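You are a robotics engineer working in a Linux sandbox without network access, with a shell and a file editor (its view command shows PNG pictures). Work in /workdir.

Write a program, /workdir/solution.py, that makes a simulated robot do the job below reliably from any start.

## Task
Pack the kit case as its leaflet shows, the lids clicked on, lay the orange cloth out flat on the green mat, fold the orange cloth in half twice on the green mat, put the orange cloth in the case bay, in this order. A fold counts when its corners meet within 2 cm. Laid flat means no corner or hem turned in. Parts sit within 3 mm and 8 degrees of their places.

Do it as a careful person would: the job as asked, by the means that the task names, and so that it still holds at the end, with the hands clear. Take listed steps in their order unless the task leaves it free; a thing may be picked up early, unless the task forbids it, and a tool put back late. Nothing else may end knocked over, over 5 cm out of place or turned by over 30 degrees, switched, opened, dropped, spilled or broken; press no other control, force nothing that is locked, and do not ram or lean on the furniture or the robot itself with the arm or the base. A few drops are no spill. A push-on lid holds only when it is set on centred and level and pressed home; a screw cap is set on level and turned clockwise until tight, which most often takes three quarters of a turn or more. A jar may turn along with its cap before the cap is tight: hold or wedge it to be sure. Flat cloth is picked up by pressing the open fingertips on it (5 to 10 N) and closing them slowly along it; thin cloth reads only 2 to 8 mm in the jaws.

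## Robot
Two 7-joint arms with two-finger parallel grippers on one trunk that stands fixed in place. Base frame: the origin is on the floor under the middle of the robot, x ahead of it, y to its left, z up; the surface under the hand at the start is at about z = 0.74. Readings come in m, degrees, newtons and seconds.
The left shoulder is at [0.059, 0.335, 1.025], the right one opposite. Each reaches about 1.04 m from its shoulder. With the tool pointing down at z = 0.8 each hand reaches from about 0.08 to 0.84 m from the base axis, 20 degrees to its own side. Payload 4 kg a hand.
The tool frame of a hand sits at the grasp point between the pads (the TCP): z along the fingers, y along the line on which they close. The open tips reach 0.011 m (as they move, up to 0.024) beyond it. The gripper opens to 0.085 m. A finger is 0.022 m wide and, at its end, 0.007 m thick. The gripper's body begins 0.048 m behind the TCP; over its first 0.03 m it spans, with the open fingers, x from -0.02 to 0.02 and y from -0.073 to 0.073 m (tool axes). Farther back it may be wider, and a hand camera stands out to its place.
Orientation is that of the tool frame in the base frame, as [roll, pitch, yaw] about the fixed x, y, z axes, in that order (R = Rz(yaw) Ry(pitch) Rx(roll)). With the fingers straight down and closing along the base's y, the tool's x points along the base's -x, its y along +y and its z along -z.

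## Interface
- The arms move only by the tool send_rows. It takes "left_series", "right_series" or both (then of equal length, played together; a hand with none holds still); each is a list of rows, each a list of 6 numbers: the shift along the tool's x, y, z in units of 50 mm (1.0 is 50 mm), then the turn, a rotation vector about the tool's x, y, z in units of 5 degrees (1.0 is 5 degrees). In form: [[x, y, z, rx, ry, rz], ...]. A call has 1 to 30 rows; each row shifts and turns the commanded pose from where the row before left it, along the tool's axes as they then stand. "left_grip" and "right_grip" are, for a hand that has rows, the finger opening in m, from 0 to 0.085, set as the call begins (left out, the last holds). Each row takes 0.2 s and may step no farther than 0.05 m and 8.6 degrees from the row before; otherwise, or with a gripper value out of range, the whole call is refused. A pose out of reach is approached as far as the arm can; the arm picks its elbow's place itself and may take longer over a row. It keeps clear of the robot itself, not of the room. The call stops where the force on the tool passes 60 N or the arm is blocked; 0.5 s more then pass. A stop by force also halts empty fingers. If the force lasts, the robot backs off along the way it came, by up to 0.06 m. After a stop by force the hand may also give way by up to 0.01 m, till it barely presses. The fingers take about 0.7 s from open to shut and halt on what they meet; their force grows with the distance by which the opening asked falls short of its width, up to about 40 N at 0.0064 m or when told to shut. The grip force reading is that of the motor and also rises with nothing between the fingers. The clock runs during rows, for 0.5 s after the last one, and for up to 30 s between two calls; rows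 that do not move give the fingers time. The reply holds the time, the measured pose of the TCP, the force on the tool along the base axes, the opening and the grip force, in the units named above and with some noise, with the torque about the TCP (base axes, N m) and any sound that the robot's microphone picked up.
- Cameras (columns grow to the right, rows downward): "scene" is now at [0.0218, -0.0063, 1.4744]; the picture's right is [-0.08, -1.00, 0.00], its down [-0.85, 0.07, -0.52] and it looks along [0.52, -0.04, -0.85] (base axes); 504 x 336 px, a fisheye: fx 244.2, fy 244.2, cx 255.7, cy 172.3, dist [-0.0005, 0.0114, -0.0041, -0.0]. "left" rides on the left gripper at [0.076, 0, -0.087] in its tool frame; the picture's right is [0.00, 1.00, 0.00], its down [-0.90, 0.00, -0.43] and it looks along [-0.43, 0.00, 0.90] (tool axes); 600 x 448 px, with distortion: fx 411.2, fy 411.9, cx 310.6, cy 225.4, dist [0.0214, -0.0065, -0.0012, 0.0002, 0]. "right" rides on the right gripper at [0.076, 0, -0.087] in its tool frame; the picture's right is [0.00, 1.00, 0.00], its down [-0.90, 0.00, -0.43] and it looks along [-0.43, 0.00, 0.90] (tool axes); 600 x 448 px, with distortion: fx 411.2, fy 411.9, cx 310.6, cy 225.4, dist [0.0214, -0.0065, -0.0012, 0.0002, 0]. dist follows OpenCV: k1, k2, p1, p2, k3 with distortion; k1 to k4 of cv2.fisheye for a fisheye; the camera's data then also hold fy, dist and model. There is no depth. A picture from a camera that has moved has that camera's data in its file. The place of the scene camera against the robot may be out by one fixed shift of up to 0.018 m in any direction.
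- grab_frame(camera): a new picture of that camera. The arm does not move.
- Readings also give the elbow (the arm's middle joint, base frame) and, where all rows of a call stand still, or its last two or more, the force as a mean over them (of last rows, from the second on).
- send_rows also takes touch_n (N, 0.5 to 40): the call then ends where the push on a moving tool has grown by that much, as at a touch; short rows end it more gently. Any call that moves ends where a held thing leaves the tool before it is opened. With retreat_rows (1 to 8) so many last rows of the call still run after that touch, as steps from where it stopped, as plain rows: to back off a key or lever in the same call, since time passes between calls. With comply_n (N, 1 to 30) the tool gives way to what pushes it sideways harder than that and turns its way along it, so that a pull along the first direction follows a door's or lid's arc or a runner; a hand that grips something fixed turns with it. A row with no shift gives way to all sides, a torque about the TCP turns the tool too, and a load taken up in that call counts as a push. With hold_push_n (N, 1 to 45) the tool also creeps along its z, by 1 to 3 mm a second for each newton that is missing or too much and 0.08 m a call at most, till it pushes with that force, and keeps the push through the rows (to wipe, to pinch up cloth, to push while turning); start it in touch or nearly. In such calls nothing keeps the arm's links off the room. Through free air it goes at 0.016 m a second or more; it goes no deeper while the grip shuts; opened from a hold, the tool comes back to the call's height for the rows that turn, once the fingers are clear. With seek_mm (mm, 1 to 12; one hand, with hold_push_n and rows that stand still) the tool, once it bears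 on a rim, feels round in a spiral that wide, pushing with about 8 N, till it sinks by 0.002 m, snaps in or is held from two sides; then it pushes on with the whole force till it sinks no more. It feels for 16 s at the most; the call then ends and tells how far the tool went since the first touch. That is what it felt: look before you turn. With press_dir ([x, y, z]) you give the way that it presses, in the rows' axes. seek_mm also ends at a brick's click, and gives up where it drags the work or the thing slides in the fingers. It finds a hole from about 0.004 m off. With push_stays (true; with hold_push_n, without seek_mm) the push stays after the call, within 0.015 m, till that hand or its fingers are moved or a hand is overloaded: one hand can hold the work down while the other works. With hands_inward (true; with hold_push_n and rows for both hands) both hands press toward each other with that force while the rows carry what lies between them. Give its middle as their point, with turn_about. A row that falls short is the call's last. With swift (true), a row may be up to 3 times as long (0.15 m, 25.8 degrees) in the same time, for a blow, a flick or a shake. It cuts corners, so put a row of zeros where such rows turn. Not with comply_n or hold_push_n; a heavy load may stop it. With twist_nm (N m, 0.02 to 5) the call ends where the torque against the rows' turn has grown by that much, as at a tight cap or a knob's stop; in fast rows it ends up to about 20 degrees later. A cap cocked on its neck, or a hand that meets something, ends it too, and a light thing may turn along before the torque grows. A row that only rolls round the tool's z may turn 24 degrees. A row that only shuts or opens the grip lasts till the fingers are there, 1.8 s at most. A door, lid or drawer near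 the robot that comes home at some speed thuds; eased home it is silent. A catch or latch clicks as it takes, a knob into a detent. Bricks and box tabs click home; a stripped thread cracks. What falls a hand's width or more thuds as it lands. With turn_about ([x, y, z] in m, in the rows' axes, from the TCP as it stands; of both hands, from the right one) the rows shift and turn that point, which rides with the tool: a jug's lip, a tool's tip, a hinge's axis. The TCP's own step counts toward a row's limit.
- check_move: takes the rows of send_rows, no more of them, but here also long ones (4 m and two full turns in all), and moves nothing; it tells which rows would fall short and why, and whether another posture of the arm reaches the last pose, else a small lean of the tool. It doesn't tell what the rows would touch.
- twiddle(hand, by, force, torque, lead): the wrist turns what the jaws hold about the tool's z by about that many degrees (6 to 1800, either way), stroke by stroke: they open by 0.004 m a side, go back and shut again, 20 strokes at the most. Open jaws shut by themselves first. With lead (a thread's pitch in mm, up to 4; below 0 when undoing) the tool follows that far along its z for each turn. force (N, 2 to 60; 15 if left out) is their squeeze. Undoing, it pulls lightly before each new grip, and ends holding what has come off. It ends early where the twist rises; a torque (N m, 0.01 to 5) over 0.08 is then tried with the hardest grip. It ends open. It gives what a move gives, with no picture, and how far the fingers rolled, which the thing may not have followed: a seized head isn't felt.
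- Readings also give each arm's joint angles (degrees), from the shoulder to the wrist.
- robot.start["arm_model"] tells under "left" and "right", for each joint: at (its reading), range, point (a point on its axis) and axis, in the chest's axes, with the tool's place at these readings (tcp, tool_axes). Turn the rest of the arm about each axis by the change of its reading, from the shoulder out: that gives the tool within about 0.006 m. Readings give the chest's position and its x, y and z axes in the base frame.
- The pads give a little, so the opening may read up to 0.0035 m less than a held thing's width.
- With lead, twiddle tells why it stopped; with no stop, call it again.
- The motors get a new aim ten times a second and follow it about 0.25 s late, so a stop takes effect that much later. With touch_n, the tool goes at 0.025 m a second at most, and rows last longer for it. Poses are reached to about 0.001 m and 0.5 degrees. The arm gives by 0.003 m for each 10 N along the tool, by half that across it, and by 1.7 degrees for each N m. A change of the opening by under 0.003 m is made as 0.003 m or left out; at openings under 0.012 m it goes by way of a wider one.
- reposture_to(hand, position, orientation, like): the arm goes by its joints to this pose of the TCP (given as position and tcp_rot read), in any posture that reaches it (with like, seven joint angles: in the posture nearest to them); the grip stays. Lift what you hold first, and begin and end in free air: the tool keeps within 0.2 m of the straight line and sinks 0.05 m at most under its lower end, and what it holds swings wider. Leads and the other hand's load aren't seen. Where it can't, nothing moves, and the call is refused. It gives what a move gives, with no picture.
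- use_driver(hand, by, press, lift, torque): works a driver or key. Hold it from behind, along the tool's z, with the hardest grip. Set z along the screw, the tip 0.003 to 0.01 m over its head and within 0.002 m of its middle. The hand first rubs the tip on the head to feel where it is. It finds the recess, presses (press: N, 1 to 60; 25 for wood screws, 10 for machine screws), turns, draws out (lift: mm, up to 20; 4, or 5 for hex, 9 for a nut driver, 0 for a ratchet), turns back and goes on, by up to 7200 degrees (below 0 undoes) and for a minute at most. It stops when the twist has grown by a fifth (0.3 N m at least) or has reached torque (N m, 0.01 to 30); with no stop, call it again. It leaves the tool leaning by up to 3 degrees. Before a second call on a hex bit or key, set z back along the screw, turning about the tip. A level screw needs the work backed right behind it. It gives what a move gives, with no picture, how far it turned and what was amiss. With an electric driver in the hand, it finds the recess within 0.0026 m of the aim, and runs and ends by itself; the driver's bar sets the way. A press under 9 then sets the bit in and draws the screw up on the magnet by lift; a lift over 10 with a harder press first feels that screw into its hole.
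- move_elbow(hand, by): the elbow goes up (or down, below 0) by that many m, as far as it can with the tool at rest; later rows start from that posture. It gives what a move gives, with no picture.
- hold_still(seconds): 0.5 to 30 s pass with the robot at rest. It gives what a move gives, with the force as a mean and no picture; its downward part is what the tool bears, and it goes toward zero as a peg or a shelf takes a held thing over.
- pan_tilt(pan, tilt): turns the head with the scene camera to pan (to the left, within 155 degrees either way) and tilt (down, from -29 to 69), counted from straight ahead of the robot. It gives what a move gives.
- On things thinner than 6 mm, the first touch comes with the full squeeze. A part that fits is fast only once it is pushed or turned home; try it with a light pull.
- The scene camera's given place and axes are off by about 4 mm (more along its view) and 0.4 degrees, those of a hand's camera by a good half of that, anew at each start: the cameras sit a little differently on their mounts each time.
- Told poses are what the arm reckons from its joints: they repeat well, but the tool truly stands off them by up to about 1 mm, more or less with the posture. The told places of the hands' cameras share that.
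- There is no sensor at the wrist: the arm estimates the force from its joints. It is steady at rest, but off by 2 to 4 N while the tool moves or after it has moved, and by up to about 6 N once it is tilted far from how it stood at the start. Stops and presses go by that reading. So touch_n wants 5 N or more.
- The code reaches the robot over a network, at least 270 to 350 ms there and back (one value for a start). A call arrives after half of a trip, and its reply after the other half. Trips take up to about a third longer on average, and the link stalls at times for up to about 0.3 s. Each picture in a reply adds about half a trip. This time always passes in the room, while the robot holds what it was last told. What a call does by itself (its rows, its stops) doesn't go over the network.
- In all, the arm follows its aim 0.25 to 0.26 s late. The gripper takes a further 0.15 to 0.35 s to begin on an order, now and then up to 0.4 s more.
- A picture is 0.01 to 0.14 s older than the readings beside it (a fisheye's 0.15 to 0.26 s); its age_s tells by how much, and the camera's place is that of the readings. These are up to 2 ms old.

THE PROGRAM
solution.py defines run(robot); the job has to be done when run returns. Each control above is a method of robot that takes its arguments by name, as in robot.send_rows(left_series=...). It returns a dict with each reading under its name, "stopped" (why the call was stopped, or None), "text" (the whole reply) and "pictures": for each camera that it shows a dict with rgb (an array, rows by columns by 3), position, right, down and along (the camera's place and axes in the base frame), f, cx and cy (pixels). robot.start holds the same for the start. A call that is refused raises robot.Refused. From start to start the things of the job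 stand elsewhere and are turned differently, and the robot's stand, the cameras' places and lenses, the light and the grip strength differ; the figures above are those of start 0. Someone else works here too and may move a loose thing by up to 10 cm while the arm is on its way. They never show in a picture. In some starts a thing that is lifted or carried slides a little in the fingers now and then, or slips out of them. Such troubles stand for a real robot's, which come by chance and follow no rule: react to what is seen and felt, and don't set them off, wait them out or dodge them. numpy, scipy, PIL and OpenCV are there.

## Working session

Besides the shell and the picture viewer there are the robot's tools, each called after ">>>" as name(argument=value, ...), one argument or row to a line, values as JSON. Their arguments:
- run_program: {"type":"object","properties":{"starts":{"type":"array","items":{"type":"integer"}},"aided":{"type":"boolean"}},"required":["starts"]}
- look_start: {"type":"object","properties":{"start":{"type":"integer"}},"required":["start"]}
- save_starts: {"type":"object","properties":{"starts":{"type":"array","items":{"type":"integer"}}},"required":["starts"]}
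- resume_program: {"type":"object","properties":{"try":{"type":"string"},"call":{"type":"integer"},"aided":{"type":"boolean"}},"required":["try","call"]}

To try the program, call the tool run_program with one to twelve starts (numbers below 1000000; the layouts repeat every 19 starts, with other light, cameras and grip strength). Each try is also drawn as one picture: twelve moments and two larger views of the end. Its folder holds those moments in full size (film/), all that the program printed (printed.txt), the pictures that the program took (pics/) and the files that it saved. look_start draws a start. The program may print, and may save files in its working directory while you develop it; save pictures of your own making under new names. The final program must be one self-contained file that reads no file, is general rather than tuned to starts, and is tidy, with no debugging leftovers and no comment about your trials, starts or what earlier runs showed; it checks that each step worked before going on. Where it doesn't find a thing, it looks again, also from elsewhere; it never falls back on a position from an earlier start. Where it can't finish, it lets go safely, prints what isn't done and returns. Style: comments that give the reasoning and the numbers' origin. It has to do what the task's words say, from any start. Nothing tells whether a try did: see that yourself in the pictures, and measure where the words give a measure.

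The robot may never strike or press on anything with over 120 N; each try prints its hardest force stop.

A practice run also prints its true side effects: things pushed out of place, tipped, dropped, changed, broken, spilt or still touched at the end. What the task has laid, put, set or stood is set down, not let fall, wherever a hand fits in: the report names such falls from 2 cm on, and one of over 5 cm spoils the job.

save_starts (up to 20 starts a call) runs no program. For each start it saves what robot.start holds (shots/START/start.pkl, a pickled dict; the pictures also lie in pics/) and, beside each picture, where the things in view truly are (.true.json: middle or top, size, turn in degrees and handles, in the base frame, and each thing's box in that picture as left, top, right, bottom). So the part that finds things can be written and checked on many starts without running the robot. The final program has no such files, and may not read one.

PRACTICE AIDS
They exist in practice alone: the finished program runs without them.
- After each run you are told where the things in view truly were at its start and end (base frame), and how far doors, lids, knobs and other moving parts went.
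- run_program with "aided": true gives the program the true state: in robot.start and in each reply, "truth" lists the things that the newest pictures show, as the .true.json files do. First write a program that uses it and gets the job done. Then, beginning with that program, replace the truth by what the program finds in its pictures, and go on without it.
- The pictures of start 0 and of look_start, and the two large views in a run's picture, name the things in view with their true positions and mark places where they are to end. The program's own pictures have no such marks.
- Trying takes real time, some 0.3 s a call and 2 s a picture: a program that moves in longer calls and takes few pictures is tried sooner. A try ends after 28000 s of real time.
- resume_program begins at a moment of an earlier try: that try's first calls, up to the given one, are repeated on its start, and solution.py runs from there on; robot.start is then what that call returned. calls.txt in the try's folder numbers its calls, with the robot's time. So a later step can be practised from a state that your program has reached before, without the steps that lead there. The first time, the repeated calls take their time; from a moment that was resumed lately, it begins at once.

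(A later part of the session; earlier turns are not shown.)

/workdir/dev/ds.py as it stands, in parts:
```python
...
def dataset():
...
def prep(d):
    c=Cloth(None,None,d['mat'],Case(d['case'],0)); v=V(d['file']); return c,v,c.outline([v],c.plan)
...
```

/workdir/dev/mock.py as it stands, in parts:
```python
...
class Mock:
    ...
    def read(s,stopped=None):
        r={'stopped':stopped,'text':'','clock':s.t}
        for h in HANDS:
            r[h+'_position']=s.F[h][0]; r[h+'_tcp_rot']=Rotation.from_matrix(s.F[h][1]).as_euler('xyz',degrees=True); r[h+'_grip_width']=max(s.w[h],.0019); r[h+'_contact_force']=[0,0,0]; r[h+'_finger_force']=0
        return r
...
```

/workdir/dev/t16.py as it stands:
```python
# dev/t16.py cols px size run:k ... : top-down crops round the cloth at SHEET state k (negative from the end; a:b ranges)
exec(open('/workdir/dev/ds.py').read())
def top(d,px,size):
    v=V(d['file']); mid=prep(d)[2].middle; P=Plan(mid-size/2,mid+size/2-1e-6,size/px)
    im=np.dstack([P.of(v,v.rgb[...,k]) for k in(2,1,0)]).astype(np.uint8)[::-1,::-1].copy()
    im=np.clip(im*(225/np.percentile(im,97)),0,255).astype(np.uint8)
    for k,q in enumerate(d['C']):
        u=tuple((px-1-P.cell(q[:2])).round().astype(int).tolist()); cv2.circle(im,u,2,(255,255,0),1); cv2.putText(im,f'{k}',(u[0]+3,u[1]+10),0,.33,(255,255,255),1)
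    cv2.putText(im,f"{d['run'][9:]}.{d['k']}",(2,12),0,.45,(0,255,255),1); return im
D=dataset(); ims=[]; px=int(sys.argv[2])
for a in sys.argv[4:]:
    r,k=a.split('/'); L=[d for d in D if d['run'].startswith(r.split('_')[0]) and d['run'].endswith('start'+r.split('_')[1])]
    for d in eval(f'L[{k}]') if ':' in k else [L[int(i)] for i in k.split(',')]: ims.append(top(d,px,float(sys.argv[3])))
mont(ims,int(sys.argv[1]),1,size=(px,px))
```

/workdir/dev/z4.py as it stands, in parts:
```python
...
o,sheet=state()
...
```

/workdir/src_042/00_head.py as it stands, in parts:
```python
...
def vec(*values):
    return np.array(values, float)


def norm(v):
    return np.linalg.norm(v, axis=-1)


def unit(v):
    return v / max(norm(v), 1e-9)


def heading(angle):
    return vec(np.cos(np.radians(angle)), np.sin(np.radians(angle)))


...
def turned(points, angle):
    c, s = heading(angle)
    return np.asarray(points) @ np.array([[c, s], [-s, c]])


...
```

```bash
cd /workdir; for s in 60 61 62 71; do echo == $s; grep -B32 "did not get its corner" runs/042_start$s/log.txt | grep -E "PAIR|CORNER|GRIP|TROUBLE|pic" | sed -e 's/np.float64//g; s/array//g' | cut -c1-190; done
```

```text
== 60
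GRIP [0.0035]
170 pic left 203_left [[0.472, -0.166, 0.744], [0.566, -0.253, 0.741], [0.558, -0.229, 0.743], [0.618, -0.065, 0.741]] 0.24 0.792
CORNER left [ 0.4692 -0.167 ] -43 0.89
GRIP [0.0]
179 pic left 213_left [[0.473, -0.17, 0.744], [0.569, -0.258, 0.742], [0.561, -0.235, 0.742], [0.616, -0.067, 0.741]] 0.25 0.791
CORNER left [ 0.4714 -0.1707] -41 0.93
GRIP [0.0]
TROUBLE the left hand did not get its corner
== 61
234 pic right 274_right [[0.681, -0.029, 0.748], [0.693, -0.176, 0.769], [0.603, -0.262, 0.747], [0.672, -0.313, 0.743]] 0.22 0.782
PAIR [(([ 0.68 , -0.132]), -40, (0.27)), (([ 0.604, -0.263]), 0, (0.99))] 0.13
236 pic right 277_right
CORNER right [ 0.6018 -0.2595] 1 0.96
GRIP [0.0022]
244 pic left 285_left [[0.681, -0.029, 0.748], [0.69, -0.175, 0.769], [0.63, -0.244, 0.751], [0.655, -0.309, 0.742]] 0.21 0.78
TROUBLE the left hand did not get its corner
248 pic right 290_right [[0.681, -0.029, 0.748], [0.691, -0.176, 0.769], [0.606, -0.265, 0.745], [0.665, -0.31, 0.742]] 0.22 0.781
PAIR [(([ 0.746, -0.063]), -143, (0.55)), (([ 0.683, -0.323]), 93, (0.38))] 0.08
250 pic right 292_right
CORNER right [ 0.6712 -0.3212] 75 0.59
GRIP [0.003]
258 pic left 301_left [[0.684, -0.041, 0.748], [0.687, -0.191, 0.77], [0.597, -0.274, 0.747], [0.677, -0.322, 0.754]] 0.22 0.778
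TROUBLE the left hand did not get its corner
287 pic right 332_right [[0.665, -0.255, 0.741], [0.506, -0.165, 0.76], [0.707, -0.064, 0.741], [0.686, -0.259, 0.774]] 0.38 0.779
PAIR [(([ 0.501, -0.169]), -28, (0.66)), (([ 0.619, -0.279]), 61, (0.75))] 0.32
289 pic right 334_right
CORNER right [ 0.6103 -0.2751] 50 0.38
GRIP [0.0037]
300 pic left 346_left [[0.657, -0.262, 0.741], [0.512, -0.208, 0.754], [0.708, -0.076, 0.741], [0.675, -0.272, 0.775]] 0.32 0.79
TROUBLE the left hand did not get its corner
== 62
151 pic left 182_left
154 pic left 185_left
156 pic right 187_right
PAIR [(([ 0.654, -0.096]), -23, (0.3)), (([ 0.716, -0.22 ]), 82, (0.93))] 0.23
158 pic right 190_right
CORNER right [ 0.7142 -0.2214] 82 0.82
GRIP [0.0032]
169 pic left 202_left [[0.643, -0.098, 0.761], [0.726, -0.2, 0.741], [0.76, -0.203, 0.741], [0.842, -0.072, 0.741]] 0.29 0.802
TROUBLE the left hand did not get its corner
173 pic right 206_right [[0.643, -0.1, 0.762], [0.726, -0.215, 0.742], [0.76, -0.203, 0.741], [0.842, -0.072, 0.741]] 0.3 0.802
PAIR [(([ 0.756, -0.057]), -29, (0.51)), (([ 0.649, -0.15 ]), -12, (0.49))] 0.11
175 pic right 209_right
TROUBLE the right hand did not get its corner
179 pic right 213_right
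PAIR [(([ 0.755, -0.058]), -27, (0.55)), (([ 0.822, -0.229]), 106, (0.64))] 0.12
181 pic right 215_right
CORNER right [ 0.8242 -0.2294] 121 0.67
GRIP [0.0032]
189 pic left 224_left [[0.644, -0.101, 0.764], [0.738, -0.242, 0.741], [0.768, -0.235, 0.747], [0.846, -0.097, 0.741]] 0.31 0.787
TROUBLE the left hand did not get its corner
== 71
158 pic right 190_right
CORNER right [ 0.6376 -0.2128] 101 0.96
GRIP [0.0028]
167 pic left 200_left [[0.586, -0.089, 0.741], [0.636, -0.21, 0.741], [0.806, -0.212, 0.741], [0.744, -0.054, 0.741]] 0.41 0.785
CORNER left [ 0.5853 -0.0897] -68 0.92
GRIP [0.0011]
176 pic left 210_left [[0.597, -0.083, 0.744], [0.635, -0.22, 0.741], [0.807, -0.212, 0.741], [0.744, -0.054, 0.741]] 0.43 0.783
CORNER left [ 0.5951 -0.0829] -79 0.97
GRIP [0.0]
TROUBLE the left hand did not get its corner
```

```bash
cd /workdir; cat dev/ds.py; cat > dev/t17.py <<'E'
exec(open('/workdir/dev/ds.py').read())
D=[d for d in dataset() if d['run'].startswith('042')]
def halving(o,sheet,along):
    u, v = turned(o.points - sheet.xy, -along).T
    inner = abs(v) < 0.8 * abs(v).max()
    slope, offset = np.mean([np.polyfit(v[end], u[end], 1) for end in (inner & (u > 0), inner & (u < 0))], 0)
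    return sheet.xy + offset * heading(along), along + 90 - np.degrees(np.arctan(slope))
for d,e in zip(D,D[1:]):
    C=np.array(d['C']); E=np.array(e['C'])
    if d['run']!=e['run'] or norm(C[0]-C[3])<.3 or norm(E[0]-E[3])>.06: continue
    o=prep(d)[2]; s=o.sheet(); xy,ac=halving(o,s,s.yaw)
    M=np.array([(C[0]+C[3])/2,(C[1]+C[2])/2])[:,:2]
    w=unit((C[0]-C[3])[:2]); sg=np.sign(w@heading(s.yaw))
    f=lambda xy,ac: (sg*(M-xy)@heading(ac-90)*1000).round(1)
    lo=unit((E[0]+E[3]-E[1]-E[2])[:2]); hem=vec(lo[1],-lo[0]); hem*=np.sign(-hem[1])
    print(d['run'],'rect',f(s.xy,s.yaw+90),'fit',f(xy,ac),'shear',round(ac-90-s.yaw,1),'gap along (0-3,1-2)',[round((E[i]-E[j])[:2]@hem*1000) for i,j in((0,3),(1,2))],'lateral',[round((E[i]-E[j])[:2]@lo*1000) for i,j in((0,3),(1,2))],'z',((E[:,2]-.74)*1000).round(), 'far end' ,'01' if sg>0 else '23')
E
python dev/t17.py
```

```text
# data set of overhead cloth views with the true corners
exec(open('/workdir/dev/t.py').read())
def dataset():
    D=[]
    for run in sorted(os.listdir('/workdir/runs')):
        if not (run[:3] in('031','033') or int(run[:3])>=40) or not os.path.exists(f'/workdir/runs/{run}/log.txt'): continue
        s=int(run.split('start')[1]); case=layout(s)['kit case'][:2]; mat=case-(.06,.365); C=None; f=None; k=0; laid=False
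        for l in open(f'/workdir/runs/{run}/log.txt'):
            w=l.split()
            if len(w)>3 and w[1]=='pic':
                if w[2]=='right': f=f'/workdir/runs/{run}/pics/{w[3].rstrip(".")}.png'
                if '[[' in l: C=np.array(eval(l[l.index('[['):l.index(']]')+2]))
            if w and w[0]=='SPAN': laid=True
            if w and w[0]=='SHEET': D.append(dict(run=run,k=k,file=f,C=C,mat=mat,case=case,laid=laid)); k+=1
    return D
def prep(d):
    c=Cloth(None,None,d['mat'],Case(d['case'],0)); v=V(d['file']); return c,v,c.outline([v],c.plan)
def kind(pair,C):
    i=[norm(C[:,:2]-p.xy).argmin() for p in pair]; e=[norm(C[:,:2]-p.xy).min() for p in pair]
    if max(e)>.022 or i[0]==i[1]: return 'one' if min(e)<.022 else 'none'
    return {1:'short',5:'short',3:'long'}.get(i[0]+i[1],'diag')
042_start57 rect [-2.7 -3.3] fit [-3.8 -2.3] shear -0.4 gap along (0-3,1-2) [-2, 7] lateral [2, 3] z [2. 2. 1. 1.] far end 01
042_start58 rect [-1.1 -1.6] fit [-2.2 -0.3] shear -0.5 gap along (0-3,1-2) [4, 7] lateral [-2, 0] z [2. 2. 1. 1.] far end 01
042_start60 rect [ 2.2 -0.1] fit [1.3 0.7] shear 0.4 gap along (0-3,1-2) [-4, -3] lateral [8, 7] z [1. 1. 2. 3.] far end 23
042_start61 rect [0.4 2.6] fit [2.3 0.1] shear -1.0 gap along (0-3,1-2) [2, 18] lateral [16, 20] z [1. 1. 1. 1.] far end 01
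042_start62 rect [-0.7  2.2] fit [0.7 0.7] shear -0.7 gap along (0-3,1-2) [23, 43] lateral [16, 21] z [1. 1. 1. 1.] far end 01
042_start63 rect [-3.1 -2.6] fit [-3.9 -2.3] shear -0.3 gap along (0-3,1-2) [-9, -4] lateral [3, 3] z [1. 1. 2. 1.] far end 23
042_start65 rect [-3.8 -3.6] fit [-4.  -3.4] shear -0.1 gap along (0-3,1-2) [-11, -4] lateral [1, 2] z [7. 1. 2. 2.] far end 23
042_start67 rect [ 5.9 -2.8] fit [0.9 2. ] shear 2.2 gap along (0-3,1-2) [-25, -4] lateral [8, 8] z [ 1.  2.  2. 13.] far end 23
042_start68 rect [1.3 0.5] fit [ 2.9 -1.1] shear 0.7 gap along (0-3,1-2) [-4, -3] lateral [7, 15] z [ 7. 15.  6.  1.] far end 01
042_start69 rect [2.7 5. ] fit [3. 5.] shear -0.1 gap along (0-3,1-2) [6, 9] lateral [2, 6] z [2. 2. 1. 1.] far end 01
042_start71 rect [0.8 1.1] fit [1.7 0. ] shear -0.5 gap along (0-3,1-2) [-2, -4] lateral [7, 4] z [ 1.  1.  4. 12.] far end 23
042_start73 rect [-3.8 -3. ] fit [-3.6 -2.9] shear -0.0 gap along (0-3,1-2) [6, 2] lateral [4, 4] z [3. 2. 1. 1.] far end 01
```

```bash
cd /workdir; python dev/t16.py 4 300 0.42 042_61/18,19 042_62/13,14 042_67/12,13 042_68/19,20; awk '/^329 /,/^346 /' runs/042_start62/log.txt | cut -c1-150; grep -E "^(SHEET)" runs/042_start62/log.txt | tail -3
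```

```text
329 pic right 375_right [[0.861, -0.216, 0.741], [0.856, 0.029, 0.741], [0.514, 0.03, 0.741], [0.511, -0.225, 0.741]] 0.96 0.75
SHEET 0.976 [ 0.6836 -0.0955] 0.8 [0.3477 0.2526] 0.0059
FLAWS [(1, 6), (91, 4), (-179, 6), (-89, 4), (46, 2), (136, 6), (-134, 4), (-44, 6)] [171. -93.  -1.] 2
330 l 0.6819 0.0505 0.8995 271 0 0 F 1.1 0.7 1.2 w 0.0461 0.1 q 27 60 15 30 -13 89 -110 t 680.5 1479  
330 r 0.6854 -0.2414 0.9000 -89 -0 -0 F 1.6 -1.6 -0.9 w 0.0461 0.0 q 4 50 -9 50 7 79 78 t 680.5 1479  
331 l 0.6818 0.0153 0.8001 271 0 0 F 0.5 -1.7 0.6 w 0.0461 0.1 q 30 66 15 34 -13 80 -112 t 682.1 1481  
331 r 0.6851 -0.2067 0.7996 -89 -0 -0 F 1.0 -0.2 -1.8 w 0.0461 0.0 q 7 56 -9 57 8 66 74 t 682.1 1481  
332 l 0.6820 0.0149 0.7602 271 -0 -0 F 2.0 0.3 1.3 w 0.0461 0.1 q 30 69 14 36 -14 75 -112 t 683.4 1482  
332 r 0.6846 -0.2070 0.7606 -89 0 0 F 2.5 -0.7 0.6 w 0.0461 0.0 q 7 59 -9 59 9 61 74 t 683.4 1482  
333 l 0.6824 0.0157 0.7385 271 -0 -0 F 0.8 -0.1 2.7 w 0.0461 0.5 q 30 70 14 37 -14 73 -112 t 685.6 1486 {'touch_n': 5} ["stopped in row 7 (left hand):
334 r 0.6850 -0.2070 0.7392 -89 0 0 F 2.2 -2.4 0.2 w 0.0461 0.1 q 7 61 -9 59 9 59 74 t 687.8 1492 {'touch_n': 5} ["stopped in row 7 (right hand): the 
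335 l 0.6828 0.0143 0.7405 270 -0 -0 F -0.2 -0.5 7.8 w 0.0068 2.9 q 30 70 14 36 -14 74 -112 t 690.6 1503 {'hold_push_n': 7} 
335 r 0.6867 -0.2059 0.7417 -89 0 0 F 0.8 0.6 7.0 w 0.0076 3.5 q 7 61 -9 59 9 60 74 t 690.6 1503 {'hold_push_n': 7} 
336 l 0.6820 0.0145 0.7409 270 0 -0 F 0.3 -0.9 5.5 w 0.0025 34.6 q 30 70 14 37 -14 73 -111 t 692.5 1511  
336 r 0.6867 -0.2060 0.7417 -89 1 0 F 1.7 0.8 6.5 w 0.0025 27.4 q 7 60 -9 60 9 59 74 t 692.5 1511  
337 l 0.6823 0.0160 0.7511 270 -0 -0 F 2.2 -0.2 -0.7 w 0.0025 34.4 q 30 69 14 36 -14 74 -111 t 693.7 1514  
337 r 0.6856 -0.2062 0.7508 -89 0 0 F 1.0 0.8 -1.9 w 0.0025 27.8 q 7 60 -9 59 9 60 74 t 693.7 1514  
GRIP [0.0025, 0.0025]
338 l 0.7679 -0.1697 0.9460 201 28 -19 F 2.0 0.6 1.4 w 0.0025 34.6 q 36 60 5 30 -5 55 -54 t 699.4 1536  
338 r 0.5599 -0.2481 0.9472 -159 -0 0 F 2.0 -1.1 -1.9 w 0.0025 26.8 q 11 30 3 79 -1 70 13 t 699.4 1536  
339 l 0.7700 -0.1879 0.9456 196 29 -21 F 0.5 0.9 2.1 w 0.0025 33.9 q 37 61 4 30 -5 52 -50 t 701.4 1543  
339 r 0.5557 -0.2474 0.9462 -165 -0 0 F 1.6 -0.4 -1.5 w 0.0025 28.5 q 11 29 4 80 -2 69 8 t 701.4 1543  
340 l 0.7080 0.0350 0.7583 195 1 -0 F 0.9 0.3 0.6 w 0.0025 34.0 q 25 72 4 29 -4 78 -38 t 706.5 1564  
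340 r 0.4942 -0.0245 0.7575 -165 0 -0 F 2.9 -1.1 0.6 w 0.0025 28.0 q 37 46 3 88 -3 45 -17 t 706.5 1564  
341 l 0.7039 0.0488 0.7517 195 0 -0 F 2.0 -1.2 0.6 w 0.0025 34.9 q 24 70 4 34 -4 75 -37 t 707.5 1567  
341 r 0.4904 -0.0100 0.7493 -165 0 -0 F 1.7 -1.5 -0.7 w 0.0025 28.0 q 38 48 3 87 -3 44 -18 t 707.5 1567  
342 l 0.7038 0.0502 0.7501 195 0 -0 F 2.2 0.1 0.0 w 0.0205 0.1 q 24 70 4 34 -4 75 -37 t 709.3 1573  
342 r 0.4901 -0.0095 0.7497 -165 0 -0 F 2.0 -0.8 -0.4 w 0.0205 0.2 q 38 48 3 87 -3 44 -18 t 709.3 1573  
343 l 0.7010 0.0592 0.8254 195 0 -0 F 2.2 -0.5 0.7 w 0.0205 0.1 q 23 65 4 32 -4 82 -36 t 711.7 1578  
343 r 0.4882 0.0004 0.8244 -164 0 -0 F 0.6 -0.5 -0.5 w 0.0205 0.1 q 40 41 5 83 -3 55 -19 t 711.7 1578  
344 l 0.4002 0.3981 1.0022 180 0 0 F 1.8 0.3 0.7 w 0.0853 0.1 q -6 6 5 103 0 70 11 t 715.8 1582  
344 r 0.6628 -0.1161 1.0597 -180 25 -0 F 1.7 -2.6 -1.0 w 0.085 0.0 q 33 28 14 68 2 61 -22 t 715.8 1582  
345 pic right 392_right [[0.504, -0.174, 0.741], [0.751, -0.119, 0.741], [0.76, -0.072, 0.741], [0.514, -0.148, 0.741]] 0.55 0.763
SHEET 0.549 [ 0.6133 -0.052 ] 13.0 [0.2626 0.189 ] 0.0135
346 l 0.5892 0.0466 0.8992 283 4 -19 F -0.2 1.9 1.3 w 0.05 0.0 q 25 37 11 80 -29 56 -104 t 721.4 1588  
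SHEET 0.976 [ 0.6836 -0.0955] 0.8 [0.3477 0.2526] 0.0059
SHEET 0.549 [ 0.6133 -0.052 ] 13.0 [0.2626 0.189 ] 0.0135
SHEET 0.32 [ 0.5969 -0.05  ] 87.0 [0.2119 0.1439] 0.03
```

View /workdir/v/a.png

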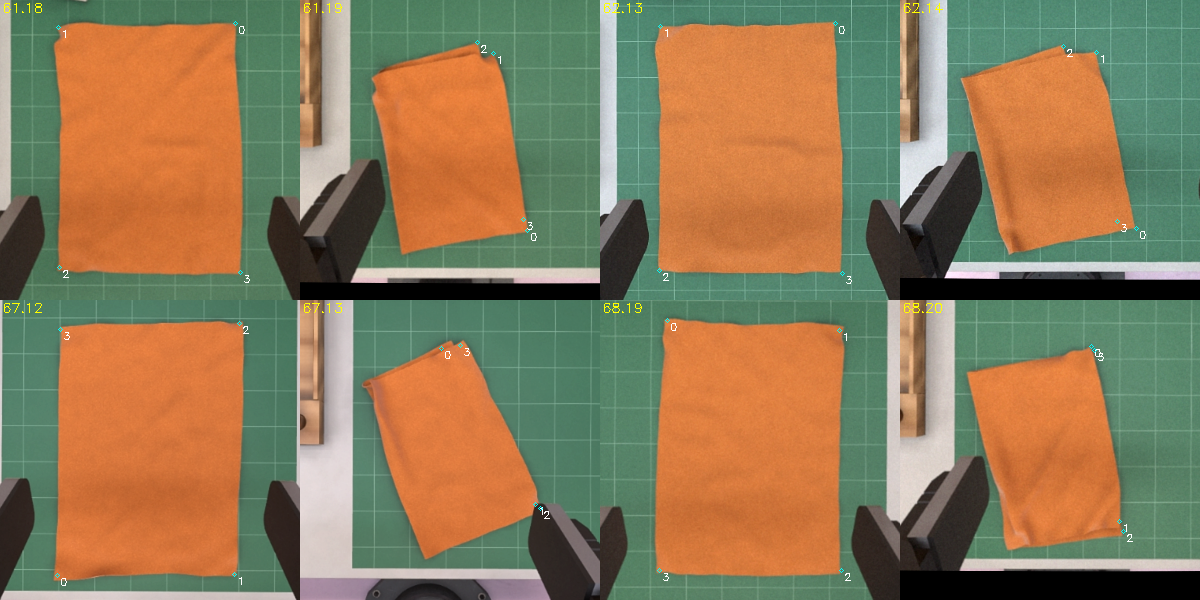

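```bash
cd /workdir; python - <<'E'
import re
for s in (57,58,60,61,62,63,65,67,68,69,71,73):
    L=open(f'runs/042_start{s}/log.txt').read().split('\n')
    i=[k for k,l in enumerate(L) if l.startswith('SHEET') and float(l.split()[1])>.95][-1]
    j=[k for k in range(i,len(L)) if L[k].startswith('GRIP')][0]
    print(s,L[j],'|',' | '.join(' '.join(l.split()[1:12]) for l in L[j+1:j+5] if l.split()[1]=='l'))
E
```

```text
57 GRIP [0.0022, 0.0022] | l 0.5894 -0.2813 0.9479 194 16 -18 F -0.5 -0.7 0.0 | l 0.5892 -0.3173 0.9476 183 19 -22 F 0.1 -0.8 2.4
58 GRIP [0.0023, 0.0023] | l 0.7054 -0.2334 0.9487 196 24 -21 F -0.9 1.0 -0.4 | l 0.7070 -0.2511 0.9485 191 25 -23 F -2.1 0.8 -1.6
60 GRIP [0.0027, 0.0027] | l 0.6141 -0.1937 0.9478 193 12 -12 F -1.4 0.2 -1.8 | l 0.6133 -0.1934 0.9481 193 12 -12 F -1.2 0.7 -1.0
61 GRIP [0.003, 0.0022] | l 0.6549 -0.2348 0.9461 195 19 -18 F 0.2 0.5 0.9 | l 0.6551 -0.2547 0.9456 189 20 -20 F 0.1 0.0 0.7
62 GRIP [0.0025, 0.0025] | l 0.7679 -0.1697 0.9460 201 28 -19 F 2.0 0.6 1.4 | l 0.7700 -0.1879 0.9456 196 29 -21 F 0.5 0.9 2.1
63 GRIP [0.0025, 0.0025] | l 0.5805 -0.3253 0.9485 196 18 -23 F 0.3 1.3 -0.5 | l 0.5777 -0.3766 0.9468 179 21 -29 F 1.5 1.4 0.3
65 GRIP [0.0023, 0.0023] | l 0.7658 -0.1707 0.9478 201 28 -19 F -0.4 -0.6 1.3 | l 0.7697 -0.1878 0.9469 196 29 -22 F -2.0 -0.3 0.7
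67 GRIP [0.0027, 0.0023] | l 0.7784 -0.1276 0.9462 200 26 -16 F -2.4 -0.8 1.4 | l 0.7784 -0.1269 0.9457 200 26 -16 F -2.4 -0.7 1.2
68 GRIP [0.0028, 0.0028] | l 0.7686 -0.1853 0.9481 196 29 -21 F -3.1 0.7 -1.2 | l 0.7688 -0.1850 0.9478 196 29 -21 F -2.5 0.6 -1.5
69 GRIP [0.0027, 0.0027] | l 0.6667 -0.1922 0.9454 194 17 -14 F 0.9 1.1 -2.5 | l 0.6666 -0.1927 0.9454 194 17 -14 F 1.8 1.2 -2.6
71 GRIP [0.0028, 0.0028] | l 0.7135 -0.1740 0.9465 201 22 -16 F -0.5 1.2 2.0 | l 0.7173 -0.1912 0.9460 195 23 -18 F -1.2 1.5 0.9
73 GRIP [0.0026, 0.0026] | l 0.5890 -0.2815 0.9465 195 16 -18 F 0.4 1.0 1.3 | l 0.5892 -0.3174 0.9467 183 18 -22 F 1.1 0.0 0.2
```

```bash
cd /workdir; python - <<'E'
import re
for s in (57,58,60,63,65,68):
    L=open(f'runs/042_start{s}/log.txt').read().split('\n')
    j=[k for k in range(len(L)) if L[k].startswith('GRIP')][-1]
    for h in 'lr':
        print(s,h,' | '.join('%s %s z%s F%s'%(l.split()[13],l.split()[14],l.split()[4][2:],l.split()[11]) for l in L[j-14:j+7] if len(l.split())>14 and l.split()[1]==h))
E
cat src/30_kit.py
```

```text
57 l 0.0403 1.4 z7407 F7.1 | 0.0326 1.1 z7418 F7.9 | 0.0229 2.0 z7427 F7.3 | 0.0144 5.6 z7429 F8.9 | 0.0092 19.0 z7438 F10.2 | 0.0059 31.6 z7455 F11.6 | 0.0044 25.5 z7525 F0.1 | 0.0044 25.7 z9303 F1.0 | 0.0044 25.6 z9284 F0.5 | 0.0044 25.5 z8153 F1.0
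57 r 0.0407 1.4 z7422 F7.3 | 0.0326 1.7 z7432 F9.3 | 0.0229 1.8 z7442 F9.4 | 0.0141 5.3 z7449 F12.0 | 0.0089 19.4 z7459 F13.1 | 0.0059 8.1 z7449 F12.3 | 0.0056 5.9 z7534 F-0.3 | 0.0056 6.2 z9314 F-1.2 | 0.0056 6.0 z9287 F-0.8 | 0.0056 6.2 z8150 F0.6
58 l 0.0403 1.5 z7407 F7.9 | 0.0328 0.9 z7416 F8.2 | 0.0244 1.0 z7423 F9.7 | 0.0151 2.1 z7429 F9.6 | 0.0065 5.5 z7430 F9.3 | 0.0065 4.2 z7430 F7.9 | 0.0057 3.1 z7504 F-0.5 | 0.0057 2.5 z9298 F-1.3 | 0.0057 2.1 z9314 F-0.9 | 0.0057 2.9 z8146 F-1.4
58 r 0.0408 1.1 z7424 F6.0 | 0.0325 1.2 z7433 F7.7 | 0.0231 2.7 z7442 F8.2 | 0.0151 4.7 z7449 F9.0 | 0.0081 10.7 z7459 F9.3 | 0.0081 10.4 z7459 F9.5 | 0.006 4.8 z7550 F0.3 | 0.006 5.1 z9301 F0.4 | 0.006 4.7 z9289 F0.6 | 0.006 4.9 z8155 F1.6
60 l 0.0406 1.1 z7409 F6.7 | 0.0328 1.6 z7419 F9.3 | 0.0246 0.7 z7429 F9.5 | 0.016 4.8 z7430 F8.9 | 0.0094 9.7 z7433 F8.2 | 0.0051 18.8 z7432 F7.2 | 0.0043 17.1 z7522 F-0.8 | 0.0043 16.6 z9306 F-1.9 | 0.0043 16.6 z9296 F-3.0
60 r 0.0406 1.5 z7425 F6.7 | 0.0304 1.9 z7437 F8.3 | 0.0226 0.9 z7443 F8.7 | 0.0144 4.5 z7449 F10.1 | 0.0097 13.6 z7456 F9.4 | 0.0066 20.8 z7451 F8.6 | 0.0047 28.0 z7550 F-0.1 | 0.0047 27.6 z9306 F0.2 | 0.0047 28.0 z9304 F-0.8
63 l 0.04 0.7 z7408 F6.0 | 0.032 0.1 z7418 F5.9 | 0.0227 1.6 z7426 F7.8 | 0.0147 4.1 z7430 F8.5 | 0.01 16.7 z7435 F8.0 | 0.0085 31.5 z7437 F8.4 | 0.0035 13.6 z7524 F0.8 | 0.0035 14.1 z9309 F0.3 | 0.0035 13.4 z9295 F1.1 | 0.0035 13.4 z8153 F1.4
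63 r 0.0408 1.7 z7425 F6.3 | 0.0325 1.4 z7434 F8.8 | 0.0253 1.1 z7434 F10.8 | 0.0145 5.1 z7446 F8.8 | 0.0095 9.2 z7449 F13.0 | 0.0045 34.5 z7447 F9.1 | 0.004 36.8 z7535 F-1.6 | 0.004 37.1 z9301 F-3.7 | 0.004 36.4 z9305 F-2.7 | 0.004 36.1 z8154 F0.0
65 l 0.041 1.4 z7407 F7.8 | 0.032 0.8 z7419 F8.1 | 0.0222 2.5 z7429 F9.6 | 0.014 2.1 z7433 F8.7 | 0.0097 6.6 z7433 F8.7 | 0.0035 38.4 z7432 F9.1 | 0.0035 38.5 z7523 F2.7 | 0.0035 38.7 z9304 F0.3 | 0.0035 39.0 z9297 F1.8
65 r 0.0402 0.2 z7422 F5.2 | 0.0324 0.3 z7429 F6.9 | 0.023 1.9 z7437 F7.3 | 0.0152 1.1 z7442 F8.2 | 0.0105 13.2 z7446 F9.1 | 0.0047 39.0 z7443 F8.6 | 0.0047 38.4 z7532 F1.4 | 0.0047 39.1 z9313 F-0.3 | 0.0047 38.1 z9292 F0.3
68 l 0.0409 1.4 z7409 F6.4 | 0.0325 1.7 z7421 F8.0 | 0.0241 3.9 z7427 F9.4 | 0.0157 4.1 z7435 F10.1 | 0.0115 9.9 z7435 F8.1 | 0.0059 10.9 z7436 F7.6 | 0.0025 24.7 z7502 F-3.0 | 0.0025 24.9 z9292 F-1.9 | 0.0025 24.7 z9303 F-1.4 | 0.0025 25.0 z8148 F-0.2
68 r 0.0403 1.0 z7424 F6.3 | 0.0308 1.3 z7435 F6.5 | 0.0241 1.2 z7439 F7.6 | 0.0157 4.2 z7446 F8.3 | 0.0129 14.4 z7446 F6.8 | 0.0115 24.6 z7449 F7.0 | 0.0112 25.6 z7537 F-1.0 | 0.0112 24.7 z9303 F-0.6 | 0.0112 24.9 z9291 F0.0 | 0.0115 24.8 z8155 F0.1
# ---------------------------------------------------------------------------------- packing the kit

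PACKER = 'left'                             # the case stands on this hand's side
PUSHER = ('dark', 'pusher')
CARRY_Z = 0.85                              # a held part's foot then clears the packed ones
HOVER_Z = 0.84
FOUND = 0.55                                # a part in view scores about 0.8, anything else under 0.5


def name_of(part):
    return ' '.join(part)


class Kit:
    """Pots into their wells, lids onto their pots, then the pusher, as the leaflet numbers them."""

    def __init__(self, arms, eyes, case, front_view):
        self.arms, self.eyes, self.case = arms, eyes, case
        self.find_case()
        order = self.case.colour_order(front_view)
        say('NOTE', order)
        self.homes = {(colour, kind): well for kind in ('pot', 'lid') for colour, well in zip(order, WELLS)}
        self.homes[PUSHER] = HOLE
        self.packed = set()
        self.places = {}
        self.cloth = np.zeros((0, 2))

    def loose(self):
        return [part for part in self.homes if part not in self.packed]

    def find_case(self):
        """From straight above where it last was: first by its colour, then by its edges."""
        for shift in ((-0.05, 0), (-0.10, -0.10), (-0.10, 0.10)):
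            view = self.eyes.overhead(PACKER, self.case.xy + shift)
            case, clearness = self.case.refitted([view], 0.008, 0.0013)
            if clearness < 0.65:
                plan = Plan(self.case.xy - 0.35, self.case.xy + 0.35, 0.003)
                xy, yaw, _ = find_rectangle([view], 'wood', CASE, BLOCK_TOP, plan, range(-45, 46, 3))
                case, clearness = Case(xy, yaw).refitted([view], 0.012, 0.0015)
            if clearness >= 0.65:
                self.case = case
                return view
        raise Trouble('the case is not to be seen')

    def survey(self):
        """Find the case and the loose parts; they lie before the case and on the mat."""
        views = [self.find_case()]
        views += [self.eyes.overhead(PACKER, self.case.xy + vec(-0.18, y), WIDE) for y in (0.09, -0.11, -0.31)]
        plan = Plan(self.case.xy - vec(0.45, 0.62), self.case.xy + vec(0.2, 0.32), 0.002)
        self.places = {}
        self.spot(views, plan)
        cloth = sum(plan.of(view, view.colour('cloth'), TABLE + 0.01) for view in views) \
            > 0.7 * sum(plan.of(view, view.clear, TABLE + 0.01) for view in views) + 0.1
        cloth = cv2.morphologyEx(cloth.astype(np.uint8), cv2.MORPH_OPEN, plan.disc(0.014)) > 0
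        self.cloth = plan.xy[cloth & (self.case.distance(plan.xy) > 0.01)][::7]

    def spot(self, views, plan):
        """Note where these views show loose parts; gives those that they show."""
        seen = {}
        for part in self.loose():
            found = find_part(views, part, plan, lambda xy: self.case.distance(xy) > 0.005)
            if found and found[0][1] > FOUND:
                seen[part] = found[0][0]
        self.places.update(seen)
        return seen

    def grasp_yaw(self, part, opening):
        """The yaw that leaves the open fingers and their links most room."""
        xy = self.places[part]

        def room(yaw):
            along = np.array([side * (opening / 2 + out) for side in (1, -1) for out in (0.004, 0.02)])
            fingers = xy + along[:, None] * heading(yaw + 90)
            gaps = [0.03, self.case.distance(fingers).min()]
            gaps += [norm(fingers - place).min() - SHAPES[other[1]].radius
                     for other, place in self.places.items() if other != part]
            if len(self.cloth):
                gaps.append(norm(fingers[:, None] - self.cloth).min() + 0.005)
            return min(gaps) - 1e-5 * abs(yaw - 90)

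        return max(range(70, 250, 10), key=room)

    def close_look(self, part, opening):
        """Hover over the part and find it again: it may have been moved meanwhile."""
        for _ in range(3):
            if part not in self.places:
                self.survey()
                continue
            self.arms.rise([PACKER], HOVER_Z)
            xy = self.places[part]
            view = self.eyes.look_from(PACKER, pose(xy, HOVER_Z, self.grasp_yaw(part, opening)), opening)
            if part not in self.spot([view], Plan(xy - 0.13, xy + 0.13, 0.002)):
                del self.places[part]
            elif norm(self.places[part] - xy) < 0.01:
                return
        raise Trouble(f'the {name_of(part)} is not to be found')

    def take(self, part):
        """Grip the standing part.  Gives its foot in the tool's axes, and the in-hand fit of that."""
        arms, shape = self.arms, SHAPES[part[1]]
        opening = 2 * shape.radius + 0.018
        self.close_look(part, opening)
        grip = pose(self.places[part], TABLE + shape.grip, self.grasp_yaw(part, opening))
        arms.go(PACKER, shifted(grip, z=shape.height - shape.grip + 0.025), speed=0.1)
        if arms.go(PACKER, grip, speed=0.025, settle=1, touch_n=7)['stopped']:
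            raise Trouble(f'the fingers met something on their way to the {name_of(part)}')
        # 9 mm under the width gives the full squeeze, so that the part does not swing in the pads.
        arms.hold({PACKER: 2 * shape.radius - 0.009}, 2)
        view = self.eyes.look(PACKER)
        xy, clearness = fit_standing([view], part[1], arms.pose(PACKER)[:2], TABLE, 0.005)
        if not self.holds(part) or clearness < 0.6:
            raise Trouble(f'the {name_of(part)} is not in the jaws')
        del self.places[part]
        fingertips, axes = arms.pose(PACKER)[:3], arms.frame(PACKER)[1]
        return (at_height(xy, TABLE) - fingertips) @ axes, fit_held(view, part[1], fingertips, axes)

    def holds(self, part):
        return abs(self.arms.width(PACKER) + 0.001 - 2 * SHAPES[part[1]].radius) < 0.004

    def aim(self, part, grasp):
        """Look past the held part at its place.  Gives that place, the part's foot and its tilt."""
        arms, (foot, (first_shift, first_tilt, _)) = self.arms, grasp
        for _ in range(3):
            yaw = 90 + self.case.yaw
            arms.rise([PACKER], CARRY_Z)
            view = self.eyes.look_from(PACKER, pose(self.case.at(self.homes[part]) + 0.03 * heading(yaw), CARRY_Z, yaw))
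            if not self.holds(part):
                raise Trouble(f'the {name_of(part)} has slipped out')
            case, clearness = self.case.refitted([view], 0.005, 0.0007)
            if clearness > 0.6:
                break
            self.find_case()
        else:
            raise Trouble('the case is not where it was seen')
        self.case = case
        place = case.at(self.homes[part])
        if part[1] == 'lid':
            place, score = fit_part([view], (part[0], 'pot'), place, CASE_FLOOR, 0.003)
            if score < 0.4:
                raise Trouble(f'the {part[0]} pot does not stand open in its well')
        shift, tilt, _ = fit_held(view, part[1], arms.pose(PACKER)[:3], arms.frame(PACKER)[1])
        slide, tilt = shift - first_shift, tilt - first_tilt
        say('HELD', part, (foot * 1000).round(1), (slide * 1000).round(1), round(tilt, 1), round(clearness, 2))
        # The fit scatters by half a millimetre and a degree; smaller changes are none.
        if norm(slide) < 0.0012 and abs(tilt) < 2.5:
            return place, foot, 0.0
        return place, foot + slide * (1, 0, 1), tilt if abs(tilt) > 2.5 else 0.0

    def insert(self, part, place, foot, tilt):
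        """Twist the part in like a cork.

        The wells leave 0.6 mm all round, less than the arm's error, and their chamfers are too
        rough to guide a straight push.  While the part turns, friction acts round it and no
        longer against its sliding to the middle.
        """
        arms, shape = self.arms, SHAPES[part[1]]

        def with_foot_at(z, twist):
            yaw = 90 + self.case.yaw + twist
            p = pose(place, z, yaw, tilt * heading(yaw))
            p[:3] -= tool_frame(p)[1] @ foot
            return p

        arms.go(PACKER, with_foot_at(shape.mouth + 0.018, -25), settle=1)
        arms.go(PACKER, with_foot_at(shape.mouth + 0.002, -25), speed=0.05, settle=1)
        twists = [*np.linspace(-25, 25, 8), *np.linspace(25, -25, 9)[1:], -19, -13, -7, 0]
        slow_end = max(shape.mouth - 0.006, shape.seat + 0.002)
        heights = [*np.linspace(shape.mouth + 0.0015, slow_end, 16), *np.linspace(slow_end, shape.seat - 0.002, 5)[1:]]
        heard = arms.play({PACKER: list(map(with_foot_at, heights, twists))}, touch_n=12)['text']

        def depth_left():
            return (arms.pose(PACKER)[:3] + arms.frame(PACKER)[1] @ foot)[2] - shape.seat

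        if part[1] == 'lid' and depth_left() < 0.0045:
            heard += arms.play({PACKER: [arms.pose(PACKER)] * 7}, hold_push_n=25)['text']
        say('INSERT', part, round(depth_left() * 1000, 1), 'snap' in heard)
        return depth_left() < shape.mouth - shape.seat - 0.003, 'snap' in heard

    def let_go(self, part):
        self.arms.hold({PACKER: 2 * SHAPES[part[1]].radius + 0.012}, 2)
        self.arms.rise([PACKER], CARRY_Z)

    def seated(self, part):
        """Does the part stand upright at its place?  Tilted by 8 degrees its top is 5 mm off."""
        yaw, home = 90 + self.case.yaw, self.case.at(self.homes[part])
        view = self.eyes.look_from(PACKER, pose(home + 0.02 * heading(yaw), CARRY_Z + 0.01, yaw), WIDE)
        case, clearness = self.case.refitted([view], 0.005, 0.0007)
        if clearness > 0.6:
            self.case = case
        home = self.case.at(self.homes[part])
        xy, score = fit_part([view], part, home, SHAPES[part[1]].seat, 0.006)
        say('SEATED', part, ((xy - home) * 1000).round(1), round(score, 2), round(clearness, 2))
        return score > 0.4 and norm(xy - home) < (0.005 if part == PUSHER else 0.003)

    def press(self, part):
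        """Fingertips on the part's top or rim, with the 30 N that the firmest push fit takes."""
        arms, shape = self.arms, SHAPES[part[1]]
        top = pose(self.case.at(self.homes[part]), shape.seat + shape.height, 90 + self.case.yaw)
        arms.go(PACKER, shifted(top, z=0.025), 0.034 if part[1] == 'pot' else 0.006, settle=2)
        heard = arms.go(PACKER, shifted(top, z=-0.005), speed=0.025, touch_n=6)['text']
        heard += arms.play({PACKER: [arms.pose(PACKER)] * 8}, hold_push_n=30)['text']
        height = arms.pose(PACKER)[2] - top[2]
        arms.rise([PACKER], CARRY_Z)
        say('PRESS', part, round(height * 1000, 1), 'snap' in heard)
        return 'snap' in heard or height < 0.002

    def put(self, part):
        grasp = self.take(part)
        for _ in range(3):
            entered, clicked = self.insert(part, *self.aim(part, grasp))
            if entered or clicked:
                break
        else:
            raise Trouble(f'the {name_of(part)} does not go in')
        self.let_go(part)
        # The depth is only reckoned from the hand, in which the part may have slid; so look.
        if not ((clicked or part[1] != 'lid') and self.seated(part) or self.press(part) and self.seated(part)):
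            raise Trouble(f'the {name_of(part)} does not sit right')
        self.packed.add(part)

    def pack(self):
        self.survey()
        for part in self.loose():
            for _ in range(3):
                try:
                    self.put(part)
                    break
                except Trouble as trouble:
                    say('TROUBLE', trouble)
                    self.eyes.look(PACKER)
                    self.arms.hold({PACKER: 0.06}, 2)
                    self.arms.rise([PACKER], CARRY_Z)
                    self.places = {}
                    if self.seated(part) and self.press(part):
                        self.packed.add(part)
                        break
            else:
                raise Trouble(f'the {name_of(part)} could not be packed')
        self.find_case()
```

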